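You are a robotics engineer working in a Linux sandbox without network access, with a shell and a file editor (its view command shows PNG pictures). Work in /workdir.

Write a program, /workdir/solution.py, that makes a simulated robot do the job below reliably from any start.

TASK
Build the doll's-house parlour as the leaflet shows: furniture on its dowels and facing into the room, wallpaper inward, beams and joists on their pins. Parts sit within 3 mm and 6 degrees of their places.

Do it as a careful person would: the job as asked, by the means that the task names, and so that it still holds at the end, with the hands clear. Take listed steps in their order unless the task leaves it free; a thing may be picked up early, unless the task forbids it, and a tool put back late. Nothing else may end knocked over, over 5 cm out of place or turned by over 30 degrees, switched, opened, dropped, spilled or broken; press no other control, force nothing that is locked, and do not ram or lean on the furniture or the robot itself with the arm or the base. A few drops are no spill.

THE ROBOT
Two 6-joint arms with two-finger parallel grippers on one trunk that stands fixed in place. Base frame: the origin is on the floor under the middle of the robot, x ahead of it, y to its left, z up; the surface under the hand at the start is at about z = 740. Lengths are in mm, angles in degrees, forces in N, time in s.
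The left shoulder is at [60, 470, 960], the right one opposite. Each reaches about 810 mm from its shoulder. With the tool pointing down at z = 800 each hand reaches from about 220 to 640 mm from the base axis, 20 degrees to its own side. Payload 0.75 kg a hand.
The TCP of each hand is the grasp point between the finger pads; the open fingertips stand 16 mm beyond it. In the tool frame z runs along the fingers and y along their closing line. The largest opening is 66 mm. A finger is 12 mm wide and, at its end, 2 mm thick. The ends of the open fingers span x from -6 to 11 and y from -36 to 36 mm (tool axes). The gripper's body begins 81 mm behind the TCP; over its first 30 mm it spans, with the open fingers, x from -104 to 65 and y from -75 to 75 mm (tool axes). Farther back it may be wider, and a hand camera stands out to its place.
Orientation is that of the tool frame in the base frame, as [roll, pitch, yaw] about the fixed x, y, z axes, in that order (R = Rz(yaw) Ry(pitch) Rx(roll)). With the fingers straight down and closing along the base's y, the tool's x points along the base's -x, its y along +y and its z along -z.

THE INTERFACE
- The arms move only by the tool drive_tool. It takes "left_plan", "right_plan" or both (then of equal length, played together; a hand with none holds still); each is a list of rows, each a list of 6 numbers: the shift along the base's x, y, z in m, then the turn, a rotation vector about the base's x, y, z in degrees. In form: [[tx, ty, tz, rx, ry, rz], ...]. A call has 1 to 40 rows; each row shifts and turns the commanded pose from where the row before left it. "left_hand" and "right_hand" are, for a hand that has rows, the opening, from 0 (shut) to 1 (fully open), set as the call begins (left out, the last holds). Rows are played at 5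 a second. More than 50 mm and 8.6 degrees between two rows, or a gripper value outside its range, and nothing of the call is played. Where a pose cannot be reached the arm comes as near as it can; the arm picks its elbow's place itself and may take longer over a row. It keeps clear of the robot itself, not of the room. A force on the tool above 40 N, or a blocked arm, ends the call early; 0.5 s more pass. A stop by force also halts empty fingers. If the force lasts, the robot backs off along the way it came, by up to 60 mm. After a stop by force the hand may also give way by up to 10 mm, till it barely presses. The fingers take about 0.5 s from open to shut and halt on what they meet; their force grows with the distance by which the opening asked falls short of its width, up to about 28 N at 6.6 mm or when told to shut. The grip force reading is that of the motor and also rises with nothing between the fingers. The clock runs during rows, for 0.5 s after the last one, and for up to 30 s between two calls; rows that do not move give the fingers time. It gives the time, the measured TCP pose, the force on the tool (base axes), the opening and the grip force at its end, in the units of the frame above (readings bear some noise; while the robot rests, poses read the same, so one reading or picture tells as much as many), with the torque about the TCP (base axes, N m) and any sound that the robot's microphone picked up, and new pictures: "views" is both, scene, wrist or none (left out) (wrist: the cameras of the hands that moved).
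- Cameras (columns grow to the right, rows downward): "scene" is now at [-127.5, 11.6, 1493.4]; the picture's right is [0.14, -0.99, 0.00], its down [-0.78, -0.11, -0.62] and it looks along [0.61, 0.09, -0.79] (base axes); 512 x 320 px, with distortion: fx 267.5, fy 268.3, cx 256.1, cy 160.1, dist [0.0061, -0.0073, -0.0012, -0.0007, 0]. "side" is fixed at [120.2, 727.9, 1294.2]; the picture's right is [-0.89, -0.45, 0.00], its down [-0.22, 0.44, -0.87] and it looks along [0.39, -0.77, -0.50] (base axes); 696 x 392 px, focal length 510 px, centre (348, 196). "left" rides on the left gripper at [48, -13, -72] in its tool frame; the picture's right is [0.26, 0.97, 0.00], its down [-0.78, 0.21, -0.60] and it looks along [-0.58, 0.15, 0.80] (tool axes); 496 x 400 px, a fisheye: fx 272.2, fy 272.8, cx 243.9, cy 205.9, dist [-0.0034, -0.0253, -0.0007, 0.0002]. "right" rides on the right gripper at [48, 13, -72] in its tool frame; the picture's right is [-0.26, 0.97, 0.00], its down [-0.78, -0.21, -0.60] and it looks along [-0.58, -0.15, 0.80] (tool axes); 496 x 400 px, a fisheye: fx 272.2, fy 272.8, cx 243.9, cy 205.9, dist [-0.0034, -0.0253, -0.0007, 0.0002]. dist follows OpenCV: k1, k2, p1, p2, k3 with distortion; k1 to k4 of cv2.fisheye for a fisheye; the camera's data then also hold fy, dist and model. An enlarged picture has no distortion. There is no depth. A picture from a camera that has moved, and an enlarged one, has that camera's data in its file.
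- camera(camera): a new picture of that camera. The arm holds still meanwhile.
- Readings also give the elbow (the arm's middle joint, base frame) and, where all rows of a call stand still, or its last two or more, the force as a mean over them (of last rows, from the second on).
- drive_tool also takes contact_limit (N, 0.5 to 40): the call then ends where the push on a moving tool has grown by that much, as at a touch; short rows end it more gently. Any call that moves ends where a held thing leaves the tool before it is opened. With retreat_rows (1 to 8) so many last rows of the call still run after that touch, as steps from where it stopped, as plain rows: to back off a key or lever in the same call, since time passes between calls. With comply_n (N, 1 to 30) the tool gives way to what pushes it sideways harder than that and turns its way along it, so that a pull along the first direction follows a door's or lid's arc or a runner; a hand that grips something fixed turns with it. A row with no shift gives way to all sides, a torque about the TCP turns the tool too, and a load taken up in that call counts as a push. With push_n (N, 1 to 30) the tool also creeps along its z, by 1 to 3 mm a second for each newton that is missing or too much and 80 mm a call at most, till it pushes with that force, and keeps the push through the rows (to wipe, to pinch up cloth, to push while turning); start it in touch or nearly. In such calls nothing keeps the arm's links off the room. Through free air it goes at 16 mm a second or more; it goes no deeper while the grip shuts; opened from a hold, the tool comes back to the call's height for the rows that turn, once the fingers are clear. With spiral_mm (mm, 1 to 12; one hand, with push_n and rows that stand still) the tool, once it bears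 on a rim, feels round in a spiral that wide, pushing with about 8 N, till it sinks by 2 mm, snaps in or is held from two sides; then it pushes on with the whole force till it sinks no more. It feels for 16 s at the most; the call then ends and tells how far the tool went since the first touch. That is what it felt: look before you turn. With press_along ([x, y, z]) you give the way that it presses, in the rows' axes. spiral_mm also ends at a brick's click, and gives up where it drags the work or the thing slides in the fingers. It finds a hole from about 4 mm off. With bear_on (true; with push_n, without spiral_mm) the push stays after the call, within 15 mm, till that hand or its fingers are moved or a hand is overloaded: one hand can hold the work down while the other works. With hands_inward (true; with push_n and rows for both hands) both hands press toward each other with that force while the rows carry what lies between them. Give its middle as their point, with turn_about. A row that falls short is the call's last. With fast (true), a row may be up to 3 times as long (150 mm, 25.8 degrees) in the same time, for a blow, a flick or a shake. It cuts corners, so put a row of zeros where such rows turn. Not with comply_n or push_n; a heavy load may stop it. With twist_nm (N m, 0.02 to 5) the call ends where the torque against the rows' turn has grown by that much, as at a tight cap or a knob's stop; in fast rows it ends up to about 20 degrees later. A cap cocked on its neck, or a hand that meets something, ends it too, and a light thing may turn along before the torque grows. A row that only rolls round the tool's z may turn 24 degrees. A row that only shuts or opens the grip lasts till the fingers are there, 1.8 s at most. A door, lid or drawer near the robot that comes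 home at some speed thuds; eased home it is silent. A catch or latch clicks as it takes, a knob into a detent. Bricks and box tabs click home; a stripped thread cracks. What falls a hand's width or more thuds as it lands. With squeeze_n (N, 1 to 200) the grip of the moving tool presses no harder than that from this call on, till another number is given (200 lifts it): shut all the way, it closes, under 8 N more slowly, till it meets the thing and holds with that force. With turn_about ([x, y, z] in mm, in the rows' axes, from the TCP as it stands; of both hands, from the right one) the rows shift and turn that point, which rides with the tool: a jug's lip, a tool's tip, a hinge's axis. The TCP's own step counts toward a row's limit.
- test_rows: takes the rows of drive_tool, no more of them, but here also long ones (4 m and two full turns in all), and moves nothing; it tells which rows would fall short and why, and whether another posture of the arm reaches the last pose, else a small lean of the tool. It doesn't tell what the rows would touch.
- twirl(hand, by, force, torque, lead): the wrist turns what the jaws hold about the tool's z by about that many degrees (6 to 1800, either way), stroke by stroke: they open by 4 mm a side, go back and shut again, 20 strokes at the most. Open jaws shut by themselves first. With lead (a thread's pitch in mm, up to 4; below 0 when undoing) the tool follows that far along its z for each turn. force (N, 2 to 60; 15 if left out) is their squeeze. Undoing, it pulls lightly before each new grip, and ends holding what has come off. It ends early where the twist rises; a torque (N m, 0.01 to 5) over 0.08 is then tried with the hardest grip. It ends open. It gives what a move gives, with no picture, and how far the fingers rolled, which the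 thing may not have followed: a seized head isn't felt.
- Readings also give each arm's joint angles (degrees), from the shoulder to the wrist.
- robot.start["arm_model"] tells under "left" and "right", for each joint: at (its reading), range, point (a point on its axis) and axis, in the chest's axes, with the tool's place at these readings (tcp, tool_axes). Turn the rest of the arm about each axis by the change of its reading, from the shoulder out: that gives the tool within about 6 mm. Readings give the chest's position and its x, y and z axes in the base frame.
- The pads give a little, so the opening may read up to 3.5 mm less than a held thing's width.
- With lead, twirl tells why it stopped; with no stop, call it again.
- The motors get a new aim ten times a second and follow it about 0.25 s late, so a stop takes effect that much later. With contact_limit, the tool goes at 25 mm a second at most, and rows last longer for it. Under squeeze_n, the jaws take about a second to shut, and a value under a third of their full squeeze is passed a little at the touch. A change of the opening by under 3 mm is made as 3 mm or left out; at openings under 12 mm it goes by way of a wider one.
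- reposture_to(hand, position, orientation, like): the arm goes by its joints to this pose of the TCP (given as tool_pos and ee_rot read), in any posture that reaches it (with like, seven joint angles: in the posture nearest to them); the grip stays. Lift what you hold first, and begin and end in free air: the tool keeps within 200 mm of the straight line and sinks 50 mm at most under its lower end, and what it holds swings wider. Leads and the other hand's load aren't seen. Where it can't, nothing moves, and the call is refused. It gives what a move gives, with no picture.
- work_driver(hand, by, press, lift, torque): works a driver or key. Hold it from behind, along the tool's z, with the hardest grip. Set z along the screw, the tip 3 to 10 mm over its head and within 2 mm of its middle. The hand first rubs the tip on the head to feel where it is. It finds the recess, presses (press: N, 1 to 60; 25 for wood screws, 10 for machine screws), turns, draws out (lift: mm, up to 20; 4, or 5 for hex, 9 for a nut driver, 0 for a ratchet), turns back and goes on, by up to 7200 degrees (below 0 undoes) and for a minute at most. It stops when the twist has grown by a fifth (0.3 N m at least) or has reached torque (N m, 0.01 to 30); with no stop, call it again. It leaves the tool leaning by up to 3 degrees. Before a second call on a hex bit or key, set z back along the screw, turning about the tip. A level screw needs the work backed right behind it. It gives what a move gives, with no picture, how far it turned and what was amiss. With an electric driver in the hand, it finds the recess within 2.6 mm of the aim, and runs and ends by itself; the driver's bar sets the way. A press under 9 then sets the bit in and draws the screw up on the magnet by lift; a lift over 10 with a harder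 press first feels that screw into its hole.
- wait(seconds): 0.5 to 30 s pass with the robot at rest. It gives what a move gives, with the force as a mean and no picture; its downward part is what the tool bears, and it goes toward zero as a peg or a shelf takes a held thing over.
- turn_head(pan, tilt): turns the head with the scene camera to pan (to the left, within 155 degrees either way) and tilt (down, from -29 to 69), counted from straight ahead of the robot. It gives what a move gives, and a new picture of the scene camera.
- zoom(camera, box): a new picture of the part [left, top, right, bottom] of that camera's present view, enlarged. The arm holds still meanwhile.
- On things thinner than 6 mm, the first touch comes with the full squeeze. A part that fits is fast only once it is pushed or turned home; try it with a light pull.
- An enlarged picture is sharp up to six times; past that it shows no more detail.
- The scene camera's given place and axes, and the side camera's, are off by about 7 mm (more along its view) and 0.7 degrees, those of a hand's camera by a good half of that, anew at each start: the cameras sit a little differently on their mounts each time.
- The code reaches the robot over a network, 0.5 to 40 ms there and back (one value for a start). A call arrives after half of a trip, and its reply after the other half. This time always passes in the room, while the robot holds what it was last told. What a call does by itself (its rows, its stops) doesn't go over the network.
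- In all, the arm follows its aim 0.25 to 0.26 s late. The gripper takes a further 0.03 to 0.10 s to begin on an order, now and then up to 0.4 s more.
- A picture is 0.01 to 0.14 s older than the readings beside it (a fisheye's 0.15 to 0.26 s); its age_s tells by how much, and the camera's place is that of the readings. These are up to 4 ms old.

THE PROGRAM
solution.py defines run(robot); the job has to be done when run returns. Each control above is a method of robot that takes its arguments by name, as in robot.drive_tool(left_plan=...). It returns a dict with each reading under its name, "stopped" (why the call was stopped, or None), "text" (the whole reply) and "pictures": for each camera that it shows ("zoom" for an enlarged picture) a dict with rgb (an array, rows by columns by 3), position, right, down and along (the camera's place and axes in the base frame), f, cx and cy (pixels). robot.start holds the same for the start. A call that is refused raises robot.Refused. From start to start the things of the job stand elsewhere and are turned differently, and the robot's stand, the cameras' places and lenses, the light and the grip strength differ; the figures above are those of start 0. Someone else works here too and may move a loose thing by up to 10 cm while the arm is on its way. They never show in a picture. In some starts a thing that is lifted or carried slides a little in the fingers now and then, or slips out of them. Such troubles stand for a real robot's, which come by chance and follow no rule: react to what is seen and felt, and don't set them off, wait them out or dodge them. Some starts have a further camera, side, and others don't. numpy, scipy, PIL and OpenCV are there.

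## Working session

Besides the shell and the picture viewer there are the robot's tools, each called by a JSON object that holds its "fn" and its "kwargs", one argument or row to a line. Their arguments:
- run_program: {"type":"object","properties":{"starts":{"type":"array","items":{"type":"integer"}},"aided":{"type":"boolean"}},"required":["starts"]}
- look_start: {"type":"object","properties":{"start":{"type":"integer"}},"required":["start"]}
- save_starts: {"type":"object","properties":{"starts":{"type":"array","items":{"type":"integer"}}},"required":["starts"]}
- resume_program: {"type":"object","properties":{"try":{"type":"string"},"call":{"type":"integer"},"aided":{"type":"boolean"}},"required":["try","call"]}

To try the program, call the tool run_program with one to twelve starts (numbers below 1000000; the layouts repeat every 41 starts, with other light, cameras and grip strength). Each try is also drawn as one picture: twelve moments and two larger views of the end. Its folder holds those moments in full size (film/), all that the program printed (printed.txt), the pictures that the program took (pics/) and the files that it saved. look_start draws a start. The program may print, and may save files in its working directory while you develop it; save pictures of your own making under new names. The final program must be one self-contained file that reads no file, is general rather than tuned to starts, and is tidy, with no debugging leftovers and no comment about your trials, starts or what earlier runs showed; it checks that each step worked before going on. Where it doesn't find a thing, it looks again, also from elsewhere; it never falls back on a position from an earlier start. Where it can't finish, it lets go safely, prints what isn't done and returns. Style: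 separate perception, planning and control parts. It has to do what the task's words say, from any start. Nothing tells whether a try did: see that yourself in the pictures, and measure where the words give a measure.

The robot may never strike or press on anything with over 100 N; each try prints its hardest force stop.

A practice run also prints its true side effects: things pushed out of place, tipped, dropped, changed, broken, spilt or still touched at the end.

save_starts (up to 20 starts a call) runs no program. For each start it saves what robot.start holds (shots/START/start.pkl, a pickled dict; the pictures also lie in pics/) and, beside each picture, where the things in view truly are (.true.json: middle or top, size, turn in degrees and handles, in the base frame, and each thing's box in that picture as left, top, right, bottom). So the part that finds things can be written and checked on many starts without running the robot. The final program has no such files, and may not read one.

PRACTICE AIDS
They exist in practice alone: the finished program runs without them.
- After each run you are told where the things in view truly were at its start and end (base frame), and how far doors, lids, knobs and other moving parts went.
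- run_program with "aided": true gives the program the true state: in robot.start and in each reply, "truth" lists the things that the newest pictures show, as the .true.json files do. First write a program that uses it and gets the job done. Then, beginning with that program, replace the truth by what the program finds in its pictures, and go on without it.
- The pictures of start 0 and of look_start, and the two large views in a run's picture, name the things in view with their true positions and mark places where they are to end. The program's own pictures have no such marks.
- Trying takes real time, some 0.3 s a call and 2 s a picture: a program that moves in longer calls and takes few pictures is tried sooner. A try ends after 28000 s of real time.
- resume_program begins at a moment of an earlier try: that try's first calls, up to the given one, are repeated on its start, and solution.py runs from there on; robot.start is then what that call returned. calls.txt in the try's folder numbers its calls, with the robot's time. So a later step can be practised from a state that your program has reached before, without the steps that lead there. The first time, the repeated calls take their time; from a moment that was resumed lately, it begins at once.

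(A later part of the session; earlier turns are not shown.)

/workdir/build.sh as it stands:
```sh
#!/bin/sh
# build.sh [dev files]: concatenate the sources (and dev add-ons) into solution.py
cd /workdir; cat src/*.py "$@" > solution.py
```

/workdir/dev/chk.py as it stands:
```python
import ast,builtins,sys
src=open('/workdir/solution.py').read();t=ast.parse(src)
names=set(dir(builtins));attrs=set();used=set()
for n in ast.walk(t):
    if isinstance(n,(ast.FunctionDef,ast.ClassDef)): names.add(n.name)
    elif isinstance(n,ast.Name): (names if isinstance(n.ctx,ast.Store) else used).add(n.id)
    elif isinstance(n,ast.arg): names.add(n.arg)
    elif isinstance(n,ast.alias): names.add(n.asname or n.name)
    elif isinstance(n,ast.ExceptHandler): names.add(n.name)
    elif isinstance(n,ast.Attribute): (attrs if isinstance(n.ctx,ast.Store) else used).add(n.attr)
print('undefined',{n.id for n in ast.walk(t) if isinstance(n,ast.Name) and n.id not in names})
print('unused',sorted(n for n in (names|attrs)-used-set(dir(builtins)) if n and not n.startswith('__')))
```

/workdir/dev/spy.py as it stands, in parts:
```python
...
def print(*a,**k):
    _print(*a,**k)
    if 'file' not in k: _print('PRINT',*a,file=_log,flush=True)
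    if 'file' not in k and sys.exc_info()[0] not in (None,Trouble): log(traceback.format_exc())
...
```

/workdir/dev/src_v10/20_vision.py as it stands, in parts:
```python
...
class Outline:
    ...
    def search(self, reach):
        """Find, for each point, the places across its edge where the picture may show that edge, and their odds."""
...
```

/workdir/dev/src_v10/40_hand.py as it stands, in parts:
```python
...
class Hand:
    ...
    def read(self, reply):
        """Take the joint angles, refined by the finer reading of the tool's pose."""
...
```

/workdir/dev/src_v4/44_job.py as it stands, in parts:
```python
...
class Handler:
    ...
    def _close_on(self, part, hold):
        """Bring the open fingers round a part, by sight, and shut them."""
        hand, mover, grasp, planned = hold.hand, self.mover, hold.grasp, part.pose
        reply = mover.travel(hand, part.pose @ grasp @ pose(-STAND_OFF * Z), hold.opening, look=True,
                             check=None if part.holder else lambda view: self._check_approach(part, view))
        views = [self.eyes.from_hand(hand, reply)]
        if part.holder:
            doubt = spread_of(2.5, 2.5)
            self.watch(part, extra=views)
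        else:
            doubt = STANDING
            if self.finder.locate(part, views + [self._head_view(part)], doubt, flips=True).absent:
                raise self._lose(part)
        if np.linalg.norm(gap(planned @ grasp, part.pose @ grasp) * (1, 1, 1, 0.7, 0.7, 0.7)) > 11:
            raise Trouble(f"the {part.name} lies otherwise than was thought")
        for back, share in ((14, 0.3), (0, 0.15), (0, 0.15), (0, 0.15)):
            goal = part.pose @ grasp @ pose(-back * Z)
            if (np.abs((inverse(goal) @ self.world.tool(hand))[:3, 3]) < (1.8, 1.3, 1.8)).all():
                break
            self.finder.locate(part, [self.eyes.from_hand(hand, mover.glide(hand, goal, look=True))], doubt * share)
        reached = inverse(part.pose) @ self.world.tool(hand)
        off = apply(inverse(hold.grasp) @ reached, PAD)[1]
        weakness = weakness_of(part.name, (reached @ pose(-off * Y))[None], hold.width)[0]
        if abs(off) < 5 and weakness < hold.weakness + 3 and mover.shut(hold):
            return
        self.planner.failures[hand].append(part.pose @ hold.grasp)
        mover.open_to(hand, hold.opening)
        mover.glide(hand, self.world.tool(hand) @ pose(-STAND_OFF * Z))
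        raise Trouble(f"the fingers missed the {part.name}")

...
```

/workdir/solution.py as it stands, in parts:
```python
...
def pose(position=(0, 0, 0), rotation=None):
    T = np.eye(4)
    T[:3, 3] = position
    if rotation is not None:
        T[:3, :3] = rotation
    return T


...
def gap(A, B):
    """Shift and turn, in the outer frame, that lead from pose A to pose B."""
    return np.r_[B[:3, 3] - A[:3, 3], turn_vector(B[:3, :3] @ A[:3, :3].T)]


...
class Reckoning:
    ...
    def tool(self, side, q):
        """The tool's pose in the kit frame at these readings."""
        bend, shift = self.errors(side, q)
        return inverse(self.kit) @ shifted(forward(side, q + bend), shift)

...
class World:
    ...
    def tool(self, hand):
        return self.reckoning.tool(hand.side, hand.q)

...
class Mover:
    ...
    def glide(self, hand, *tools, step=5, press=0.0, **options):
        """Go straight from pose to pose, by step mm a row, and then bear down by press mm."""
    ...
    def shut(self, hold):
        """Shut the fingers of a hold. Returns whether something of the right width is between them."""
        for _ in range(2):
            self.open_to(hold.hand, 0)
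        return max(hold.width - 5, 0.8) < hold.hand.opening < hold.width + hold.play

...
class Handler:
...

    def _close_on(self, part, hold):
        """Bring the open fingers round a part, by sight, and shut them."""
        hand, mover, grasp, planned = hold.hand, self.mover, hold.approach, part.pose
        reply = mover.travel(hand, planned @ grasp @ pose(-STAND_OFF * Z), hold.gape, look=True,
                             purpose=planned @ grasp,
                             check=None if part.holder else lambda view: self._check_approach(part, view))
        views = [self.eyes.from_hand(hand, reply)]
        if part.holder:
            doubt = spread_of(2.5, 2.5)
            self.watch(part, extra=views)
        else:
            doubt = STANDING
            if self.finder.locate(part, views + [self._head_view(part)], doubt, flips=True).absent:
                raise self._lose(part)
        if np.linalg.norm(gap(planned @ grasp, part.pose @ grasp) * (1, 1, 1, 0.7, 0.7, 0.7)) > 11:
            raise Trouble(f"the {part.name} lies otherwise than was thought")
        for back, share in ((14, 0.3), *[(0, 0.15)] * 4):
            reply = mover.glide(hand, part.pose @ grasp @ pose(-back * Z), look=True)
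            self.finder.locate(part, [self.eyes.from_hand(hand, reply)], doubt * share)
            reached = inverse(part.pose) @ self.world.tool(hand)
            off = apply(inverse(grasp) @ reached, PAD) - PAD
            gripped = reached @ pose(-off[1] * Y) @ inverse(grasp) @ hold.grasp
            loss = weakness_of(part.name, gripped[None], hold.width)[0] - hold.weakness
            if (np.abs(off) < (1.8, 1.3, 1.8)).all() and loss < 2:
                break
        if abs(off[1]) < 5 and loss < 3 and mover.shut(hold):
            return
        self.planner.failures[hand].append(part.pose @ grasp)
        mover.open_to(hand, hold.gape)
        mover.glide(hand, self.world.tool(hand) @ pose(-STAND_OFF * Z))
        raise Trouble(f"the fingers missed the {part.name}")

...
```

View /workdir/runs/050_start40/film.png

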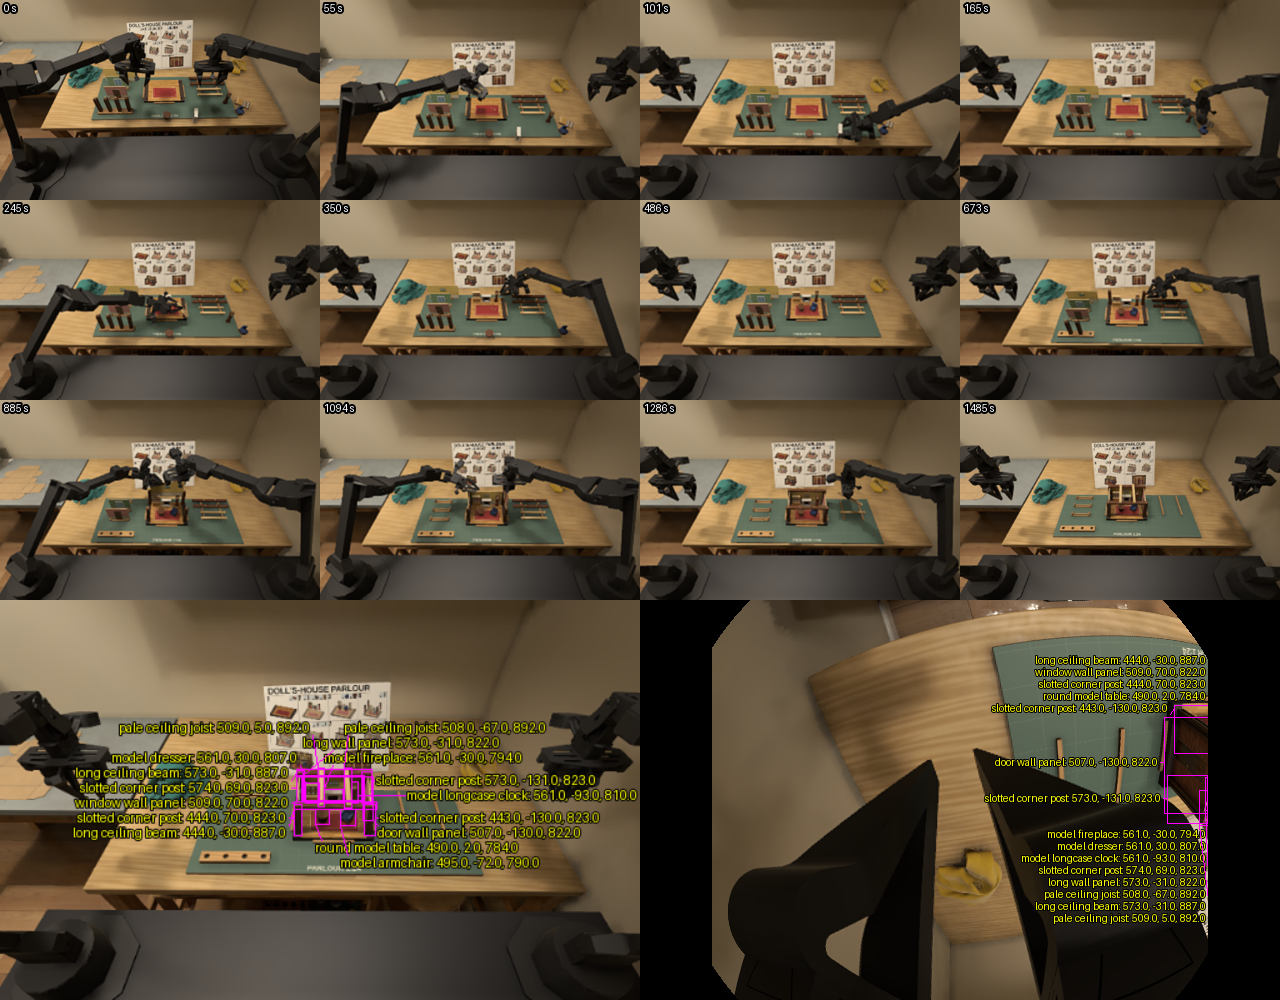

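```bash
cd /workdir; cat dev/lg.sh; cat dev/spy.py | head -120; ls runs/046_start264 2>/dev/null || ls runs | tail -50 | tr '\n' ' '
```

```text
#!/bin/sh
# lg.sh RUN START
cd /workdir; cat runs/$1_start$2/log.txt | cut -c1-190 | grep -v "^  File\|^    ~\|^    r=f" | sed 's/np.float64//g; s/  */ /g; s/\[ /[/g; s/ \]/]/g'

# ---------------- development aids ----------------
import sys,pickle,time,os,traceback
np.set_printoptions(precision=2,suppress=True,linewidth=190)
OVERLAYS=os.path.exists('/workdir/dev/overlays')
_log=open('log.txt','w');_S={'n':0,'t':0,'calls':0};os.makedirs('ov',exist_ok=True)
def log(*a): print(*a,file=_log,flush=True)
KINDS={'fireplace':'fireplace','dresser':'dresser','clock':'clock','armchair':'armchair','table':'table','post':'post','long wall':'long wall','door':'door wall','window':'window wall','beam':'beam','joist':'joist'}
def _draw(view,outs):
    im=(255*(view.rgb[...,::-1].clip(0,255)/255)**.6).astype(np.uint8);im=cv2.resize(im,None,fx=1.5,fy=1.5,interpolation=cv2.INTER_CUBIC)
    for o in outs:
        if not len(o): continue
        o.search(4);pl,su=o.match(np.zeros(len(o)),0.8)
        for q,s in zip(o.pixels,su): cv2.circle(im,tuple(np.rint(((q+.5)*1.5-.5)*4).astype(int)),3,(0,255,0) if s>0.08 else (0,0,255),-1,cv2.LINE_AA,2)
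    return im
def _safe(f,*a,**k):
    try: return f(*a,**k)
    except Exception: log('SPYERR',traceback.format_exc()[-300:])
def _wrap(cls,name,after=None,before=None):
    f=getattr(cls,name)
    def g(*a,**k):
        st=_safe(before,*a,**k) if before else None
        r=f(*a,**k)
        if after: _safe(after,r,st,*a,**k)
        return r
    setattr(cls,name,g)
def _call(r,st,s,control,**k):
    _S['t']=r.get('time',_S['t']);_S['calls']+=1;_S['last']=r
    x=[l for l in r['text'].split('\n') if not any(l.startswith(p) for p in('time','left_','right_','left joints','right joints','chest','head pan'))]
    if control=='drive_tool' and any('pic' not in l for l in x): log('   TEXT',[l for l in x if 'pic' not in l])
_wrap(Link,'call',_call)
def _fh(r,st,s,h,*a,**k):
    d=gap(st,s.world.tool(h));sd=np.sqrt(np.diag(r.doubt))
    if np.abs(d[:3]).max()>1.2 or sd[:3].max()>.45: log('    look',h.name[0],d,'sd',sd)
_wrap(Eyes,'from_hand',_fh,lambda s,h,*a,**k:s.world.tool(h))
def _ms(f,st,s,part,views,guesses):
    _S['n']+=1;n=_S['n']
    log('   fit#%d'%n,part.name,'held' if part.holder else 'free','d',gap(st,part.pose).round(1),f and ('sh %.2f b%.0f'%(f.share,f.backing),np.round(f.counts).astype(int).tolist()),'at',part.pose[:3,3].round(1),'lean %.1f yaw %.1f'%(lean_of(part.pose),yaw_of(part.pose)),globals().get('tdesc',lambda p:'')(part))
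    if not OVERLAYS: return
    ims=[_draw(v,[s.eyes._outline(v,part)]) for v in views];H=max(i.shape[0] for i in ims)
    cv2.imwrite('ov/%03d.jpg'%n,np.hstack([np.pad(i,((0,H-i.shape[0]),(0,0),(0,0))) for i in ims]),[1,88])
_wrap(Finder,'_fit_best',_ms,lambda s,part,*a,**k:part.pose)
_wrap(Mover,'travel',lambda r,st,s,h,T,*a,**k:log('  travel',h.name[0],'err',gap(T,s.world.tool(h)),'q',h.q.round(),'t %.0f c%d'%(_S['t'],_S['calls'])))
_wrap(Mover,'glide',lambda r,st,s,h,*T,**k:log('  glide',h.name[0],'by',gap(st,T[-1])[:3].round(1),'err',gap(T[-1],s.world.tool(h)).round(1),'F',_F(h),'op',h.opening),lambda s,h,*a,**k:s.world.tool(h))
_wrap(Eyes,'follow_kit',lambda r,st,s:log('  KIT',r,'moved',gap(st,inverse(s.world.bench.pose))[[0,1,5]],'at',twist_of(inverse(s.world.bench.pose),np.zeros(3))[[0,1,5]],'F',*map(_F,s.world.hands),'c%d'%_S['calls']),lambda s:inverse(s.world.bench.pose))
_wrap(Slider,'slide',lambda r,st,s,d:log('SLID c%d'%_S['calls']),lambda s,d:(dump(),log('SLIDE MAT',d,'c%d'%_S['calls'])))
_wrap(Slider,'_take',lambda r,st,s,h:log(' took',gdesc(h),h.hand.opening,'c%d'%_S['calls']))
def _F(h): return np.round(_S['last'].get(h.name+'_contact_force',0))
_wrap(Handler,'_close_on',lambda r,st,s,p,h:log(' closed',h.hand.name,round(h.width,1),h.hand.opening,'c%d'%_S['calls']))
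def gdesc(h,P=np.eye(4)):
    T=P@h.grasp;z=T[:3,2];return '%s%s w%.0f at%s tilt%.0f az%.0f'%('SCOOP '*int(h.gape!=h.opening),h.hand.name[0],h.width,apply(h.grasp,PAD).round().astype(int),np.degrees(np.arccos(-z[2])),np.degrees(np.arctan2(z[1],z[0])))
_wrap(Planner,'plan',lambda r,st,s,p,pl:log(' plan',p.name,r and '%.1f %s %s'%(r.cost,[gdesc(h,p.pose if k==0 else pl.pose) for k,h in enumerate(r.holds)],'' if r.place is pl else 'PARK %s'%r.place.pose[:3,3]),'%.1fs'%(time.time()-st)),lambda *a:time.time())
_wrap(Handler,'fit',lambda r,st,s,p,pl:log(' FITTED',p.name,(p.pose[:3,3]-pl.pose[:3,3]),'lean %.1f'%lean_of(p.pose),'t %.0f c%d'%(_S['t'],_S['calls'])),lambda s,p,pl:(dump(),log(' fit',p.name,pl.pose[:3,3],'c%d'%_S['calls'])))
_wrap(Handler,'_engage',lambda r,st,s,p,L:log(' ENGAGE',p.name,r,gap(L.seat,p.pose),'e%d'%L.early,'c%d'%_S['calls']))
_wrap(Handler,'_lower',lambda r,st,s,p,L:log(' LOWER',p.name,r,gap(L.seat,p.pose),'c%d'%_S['calls']))
_wrap(Mover,'circle',lambda r,st,s,p,at,rad:log('  CIRCLE',rad,'from',st,'to',gap(at,p.pose)[:3]),lambda s,p,at,rad:gap(at,p.pose)[:3])
_wrap(Finder,'gone',lambda r,st,s,ps,v:r and log('  GONE',[(p.name,p.middle.round()) for p in r]))
_wrap(Finder,'search',lambda r,st,s,k,v:log(' SEARCH',k,r and (r.middle.round(1),'lean %.0f yaw %.0f'%(lean_of(r.pose),yaw_of(r.pose))),'c%d'%_S['calls']))
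_wrap(Builder,'_fill',None,lambda s,pl,step,afresh:(dump(),log('PART',pl.kind,'c%d'%_S['calls'],'cpu %.0f wall %.0f'%(time.process_time(),time.time()-_T0))))
_wrap(Handler,'inspect',lambda r,st,s,p:log(' INSPECT',p.name,r.__dict__,p.pose[:3,3],'c%d'%_S['calls']))
_wrap(Builder,'_review',None,lambda s:(dump(),log('REVIEW','c%d'%_S['calls'])))
def _rt(r,st,s,h,T,*a):
    if r is None: log('  NO ROUTE',h.name)
    else: log('  route',h.name[0],len(r[1]),'rows clear',r[1][::max(len(r[1])//12,1)].round().astype(int),'%.1fs'%(time.time()-st))
_wrap(Mover,'_route',_rt,lambda *a:time.time())
_T0=time.time();_print=print
def print(*a,**k):
    _print(*a,**k)
    if 'file' not in k: _print('PRINT',*a,file=_log,flush=True)
    if 'file' not in k and sys.exc_info()[0] not in (None,Trouble): log(traceback.format_exc())
def truth_parts(truth):
    w=min((t for t in truth if 'post' in t['name']),key=lambda t:t['centre'][1]);O=np.array([w['centre'][0]+145,w['centre'][1]-194,750.]);out=[]
    for t in truth:
        k=next(v for n,v in KINDS.items() if n in t['name']);R=turn(t['yaw']*Z)
        out.append(Part(k,pose(np.array(t['centre'])-O-R@SHAPES[k].middle,R)))
    return out

def dump():
    os.makedirs('st',exist_ok=True);pickle.dump(pack(_S['B'],_S['steps']),open('st/%d.pkl'%_S['calls'],'wb'))
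def resumed(link,steps):
    if 'arm_model' in link.robot.start and link.robot.start.get('time',1)==0: return None
    run_,call=open('/workdir/dev/resume.txt').read().split();_S['calls']=int(call)
    return unpack(pickle.load(open('/workdir/runs/%s/st/%s.pkl'%(run_,call),'rb')),link,steps)
_ot=Mover.open_to
def _ot2(hand,opening,*a,**k):
    r=_ot(hand,opening,*a,**k);log('  open',hand.name[0],round(opening,1),'->',hand.opening,'grip',r[hand.name+'_gripper_force'],'F',_F(hand));return r
Mover.open_to=staticmethod(_ot2)
def _w(r,st,s,p,*a,**k):
    g=inverse(p.hold.grasp);d=gap(pose(apply(st,apply(inverse(st),PAD)),st[:3,:3]),pose(apply(g,apply(inverse(st),PAD)),g[:3,:3]))
    if np.linalg.norm(d[:3])>2.5 or np.linalg.norm(d[3:])>4: log('  SLIDE',p.name,'tool axes',d,'down',s.world.tool(p.holder)[2,:3]*-1,'c%d'%_S['calls'])
_wrap(Handler,'watch',_w,lambda s,p,*a,**k:inverse(p.hold.grasp))
_wrap(Handler,'lay_aside',None,lambda s,p:(dump(),log(' LAY ASIDE',p.name,'c%d'%_S['calls'])))
_wrap(Finder,'check_way_up',lambda r,st,s,p,v:(st!=p.way_up or not r) and log('  WAYUP',p.name,r,'%.0f -> %.0f'%(st,p.way_up)),lambda s,p,v:p.way_up)
calls.txt
film
film.png
log.txt
ov
pics
printed.txt
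rec
solution.py
st
```

```bash
cd /workdir && python3 - <<'E'
import glob,re,numpy as np
errs=[]
for f in sorted(glob.glob('runs/04[1369]_start*/log.txt')+glob.glob('runs/038_start*/log.txt')):
    L=open(f).read().split('\n')
    for i,l in enumerate(L):
        if l.startswith(' closed') or 'fingers missed' in l:
            k=i-1
            while k>0 and not L[k].startswith('  travel'):
                m=re.search(r'glide \w by \[(.*?)\] err \[(.*?)\] F \[(.*?)\]',L[k])
                if m:
                    e=np.array(m[2].split(),float);b=np.array(m[1].split(),float)
                    errs.append((np.linalg.norm(e[:3]),f,k,l.strip()[:40],b,e,m[3]))
                k-=1
errs.sort(key=lambda e:-e[0]);print(len(errs),np.percentile([e[0] for e in errs],[50,90,99,99.9]))
for e in errs[:25]: print('%.1f'%e[0],*e[1:])
E
```

```text
2675 [1.48996644 2.72689767 4.53574266 6.10561001]
7.3 runs/049_start252/log.txt 310 closed left 4.0 2.9 c231 [ -2.  -10.5  -9. ] [-0.6  0.4 -7.3  0.6  0.5  0.1]  2. -0. -1.
6.9 runs/043_start147/log.txt 473 closed right 17.5 17.1 c381 [-1.8  1.  -0.1] [ 1.6  0.   6.7  0.3 -0.1  0. ] -1. -4.  1.
6.2 runs/041_start95/log.txt 52 closed left 13.8 13.3 c38 [1.7 1.1 2.5] [ 0.2 -2.   5.9 -0.5 -0.1 -0. ] -1.  0.  0.
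6.0 runs/049_start247/log.txt 677 closed right 18.0 17.0 c471 [ -1.1   7.9 -17.9] [-2.5  1.8 -5.2 -0.   0.8 -0.3] -2.  0. -1.
6.0 runs/049_start248/log.txt 150 closed right 17.5 16.8 c86 [0.  2.3 5.7] [ 1.   1.5  5.7  0.6 -0.1 -0.1]  2.  3. -1.
5.8 runs/041_start85/log.txt 445 closed right 17.5 17.0 c360 [-1.8 -1.7 -0.9] [ 1.4  2.   5.3  0.5 -0.2 -0.2] -1. -2.  0.
5.6 runs/038_start52/log.txt 129 closed right 56.0 55.0 c66 [  4.6 -10.5  -7.7] [ 0.4  1.4  5.4  0.5 -0.4 -0.1] -2. -4.  1.
5.5 runs/038_start53/log.txt 229 closed left 42.0 40.3 c191 [-2.1 -0.6 -1.2] [-0.2  3.1 -4.5  0.6  0.2  0. ] -2.  1. -1.
5.4 runs/041_start91/log.txt 143 closed right 17.8 16.9 c107 [  3.4  -0.9 -12.5] [ 3.4 -1.3  4.   0.3 -0.6 -0.2] 1. 1. 0.
5.3 runs/049_start252/log.txt 307 closed left 4.0 2.9 c231 [-10.1 -26.3 -14.9] [-0.  -2.9  4.4  0.3 -0.8 -0.5] -1. -0.  2.
5.2 runs/046_start270/log.txt 446 closed right 17.5 17.1 c363 [-1.8  0.2 -0.6] [ 0.9  0.5  5.1  0.5 -0.2 -0.2] -1. -2. -0.
5.2 runs/043_start130/log.txt 375 closed right 17.5 17.2 c310 [  1.1  15.3 -13.1] [ 3.9 -2.6 -2.2 -0.5  0.  -0.3] -0.  0. -1.
5.1 runs/038_start43/log.txt 397 closed left 17.5 17.3 c328 [ 2.5 -1.8  1.4] [-4.5  1.4 -2.   0.3  0.6 -0.3] -2.  1. -1.
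5.1 runs/049_start247/log.txt 89 closed right 17.5 17.0 c69 [0.8 0.9 2.1] [ 1.1  3.1  3.9  0.5 -0.3 -0.1]  2.  3. -0.
5.0 runs/049_start251/log.txt 487 closed right 4.0 3.1 c382 [ 0.2 -0.1  2.2] [ 2.2  0.2  4.5  0.3 -0.6 -0.2] -1.  1.  1.
4.9 runs/041_start95/log.txt 98 closed left 46.0 45.0 c76 [  2.3 -10.8  -8.5] [ 0.8  0.9  4.8 -0.2  0.2  0.1] -2.  4.  0.
4.9 runs/043_start138/log.txt 700 closed right 4.0 3.0 c558 [  4.9  10.8 -16.9] [ 4.8  0.6  0.7  0.3 -0.  -0.3]  1.  1. -0.
4.8 runs/046_start268/log.txt 463 closed right 17.5 16.7 c380 [-1.7 -2.3  0.1] [-0.7  1.9  4.4  0.5 -0.3  0.1]  1.  0. -0.
4.8 runs/041_start96/log.txt 216 closed left 42.0 40.1 c181 [ -2.3  -7.5 -13. ] [ 4.   2.7  0.1 -0.1 -0.4  0.4]  2. -1. -1.
4.8 runs/041_start91/log.txt 98 closed left 17.0 15.9 c66 [-2.2 -0.7 -2.4] [ 0.1  1.4 -4.6  0.3  0.3  0. ]  4. -3. -3.
4.7 runs/043_start138/log.txt 855 closed right 18.0 17.0 c674 [ -1.1  -1.5 -13.9] [-3.1 -0.1 -3.5 -0.1  0.7  0. ]  1.  0. -1.
4.6 runs/038_start43/log.txt 172 closed right 11.4 10.8 c130 [1.3 0.3 0.8] [ 3.8  0.6  2.6 -0.1 -0.8  0.2]  2. -0. -1.
4.6 runs/046_start273/log.txt 413 closed left 42.0 38.7 c264 [ -2.6  -7.  -17.9] [ 3.1  0.5 -3.4 -0.   0.2  0.1]  4. -6. -2.
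4.6 runs/038_start44/log.txt 634 closed left 4.0 2.9 c510 [  0.2 -15.7 -10. ] [ 3.8 -1.   2.4 -0.3 -0.5  0.2]  1. -1. -1.
4.6 runs/038_start52/log.txt 467 closed right 17.5 17.2 c355 [-2.5 -1.2 -1.8] [ 1.6  1.6  4.   0.4 -0.3 -0.1] -1. -2.  1.
```

```bash
cd /workdir && cp -r src dev/src_v11 && python3 - <<'E'
import glob
f=[g for g in glob.glob('src/*.py') if 'def _close_on' in open(g).read()][0]
s=open(f).read()
a='''            reply = mover.glide(hand, part.pose @ grasp @ pose(-back * Z), look=True)
'''
b='''            goal = part.pose @ grasp @ pose(-back * Z)
            reply = mover.glide(hand, goal, look=True)
            blocked = np.linalg.norm(gap(goal, self.world.tool(hand))[:3]) > 10
'''
assert s.count(a)==1; s=s.replace(a,b)
a='''            if (np.abs(off) < (1.8, 1.3, 1.8)).all() and loss < 2:
                break
        if abs(off[1]) < 5 and loss < 3 and mover.shut(hold):
'''
b='''            if blocked or ((np.abs(off) < (1.8, 1.3, 1.8)).all() and loss < 2):
                break
        if not blocked and abs(off[1]) < 5 and loss < 3 and mover.shut(hold):
'''
assert s.count(a)==1; s=s.replace(a,b)
a='''"""Bring the open fingers round a part, by sight, and shut them."""'''
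b='''"""Bring the open fingers round a part, by sight, and shut them. They back off if something blocks them."""'''
assert s.count(a)==1; s=s.replace(a,b)
open(f,'w').write(s)
E
./build.sh; python3 dev/chk.py; diff dev/solution_final_candidate_1.py solution.py; awk 'length>120' solution.py | wc -l; cp solution.py dev/solution_final_candidate_2.py; md5sum solution.py
```

```text
undefined set()
unused ['_', '_reply']
2688c2688
<         """Bring the open fingers round a part, by sight, and shut them."""
---
>         """Bring the open fingers round a part, by sight, and shut them. They back off if something blocks them."""
2704c2704,2706
<             reply = mover.glide(hand, part.pose @ grasp @ pose(-back * Z), look=True)
---
>             goal = part.pose @ grasp @ pose(-back * Z)
>             reply = mover.glide(hand, goal, look=True)
>             blocked = np.linalg.norm(gap(goal, self.world.tool(hand))[:3]) > 10
2710c2712
<             if (np.abs(off) < (1.8, 1.3, 1.8)).all() and loss < 2:
---
>             if blocked or ((np.abs(off) < (1.8, 1.3, 1.8)).all() and loss < 2):
2712c2714
<         if abs(off[1]) < 5 and loss < 3 and mover.shut(hold):
---
>         if not blocked and abs(off[1]) < 5 and loss < 3 and mover.shut(hold):
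0
028216ede466018d25bc4d4841b45f49  solution.py
```

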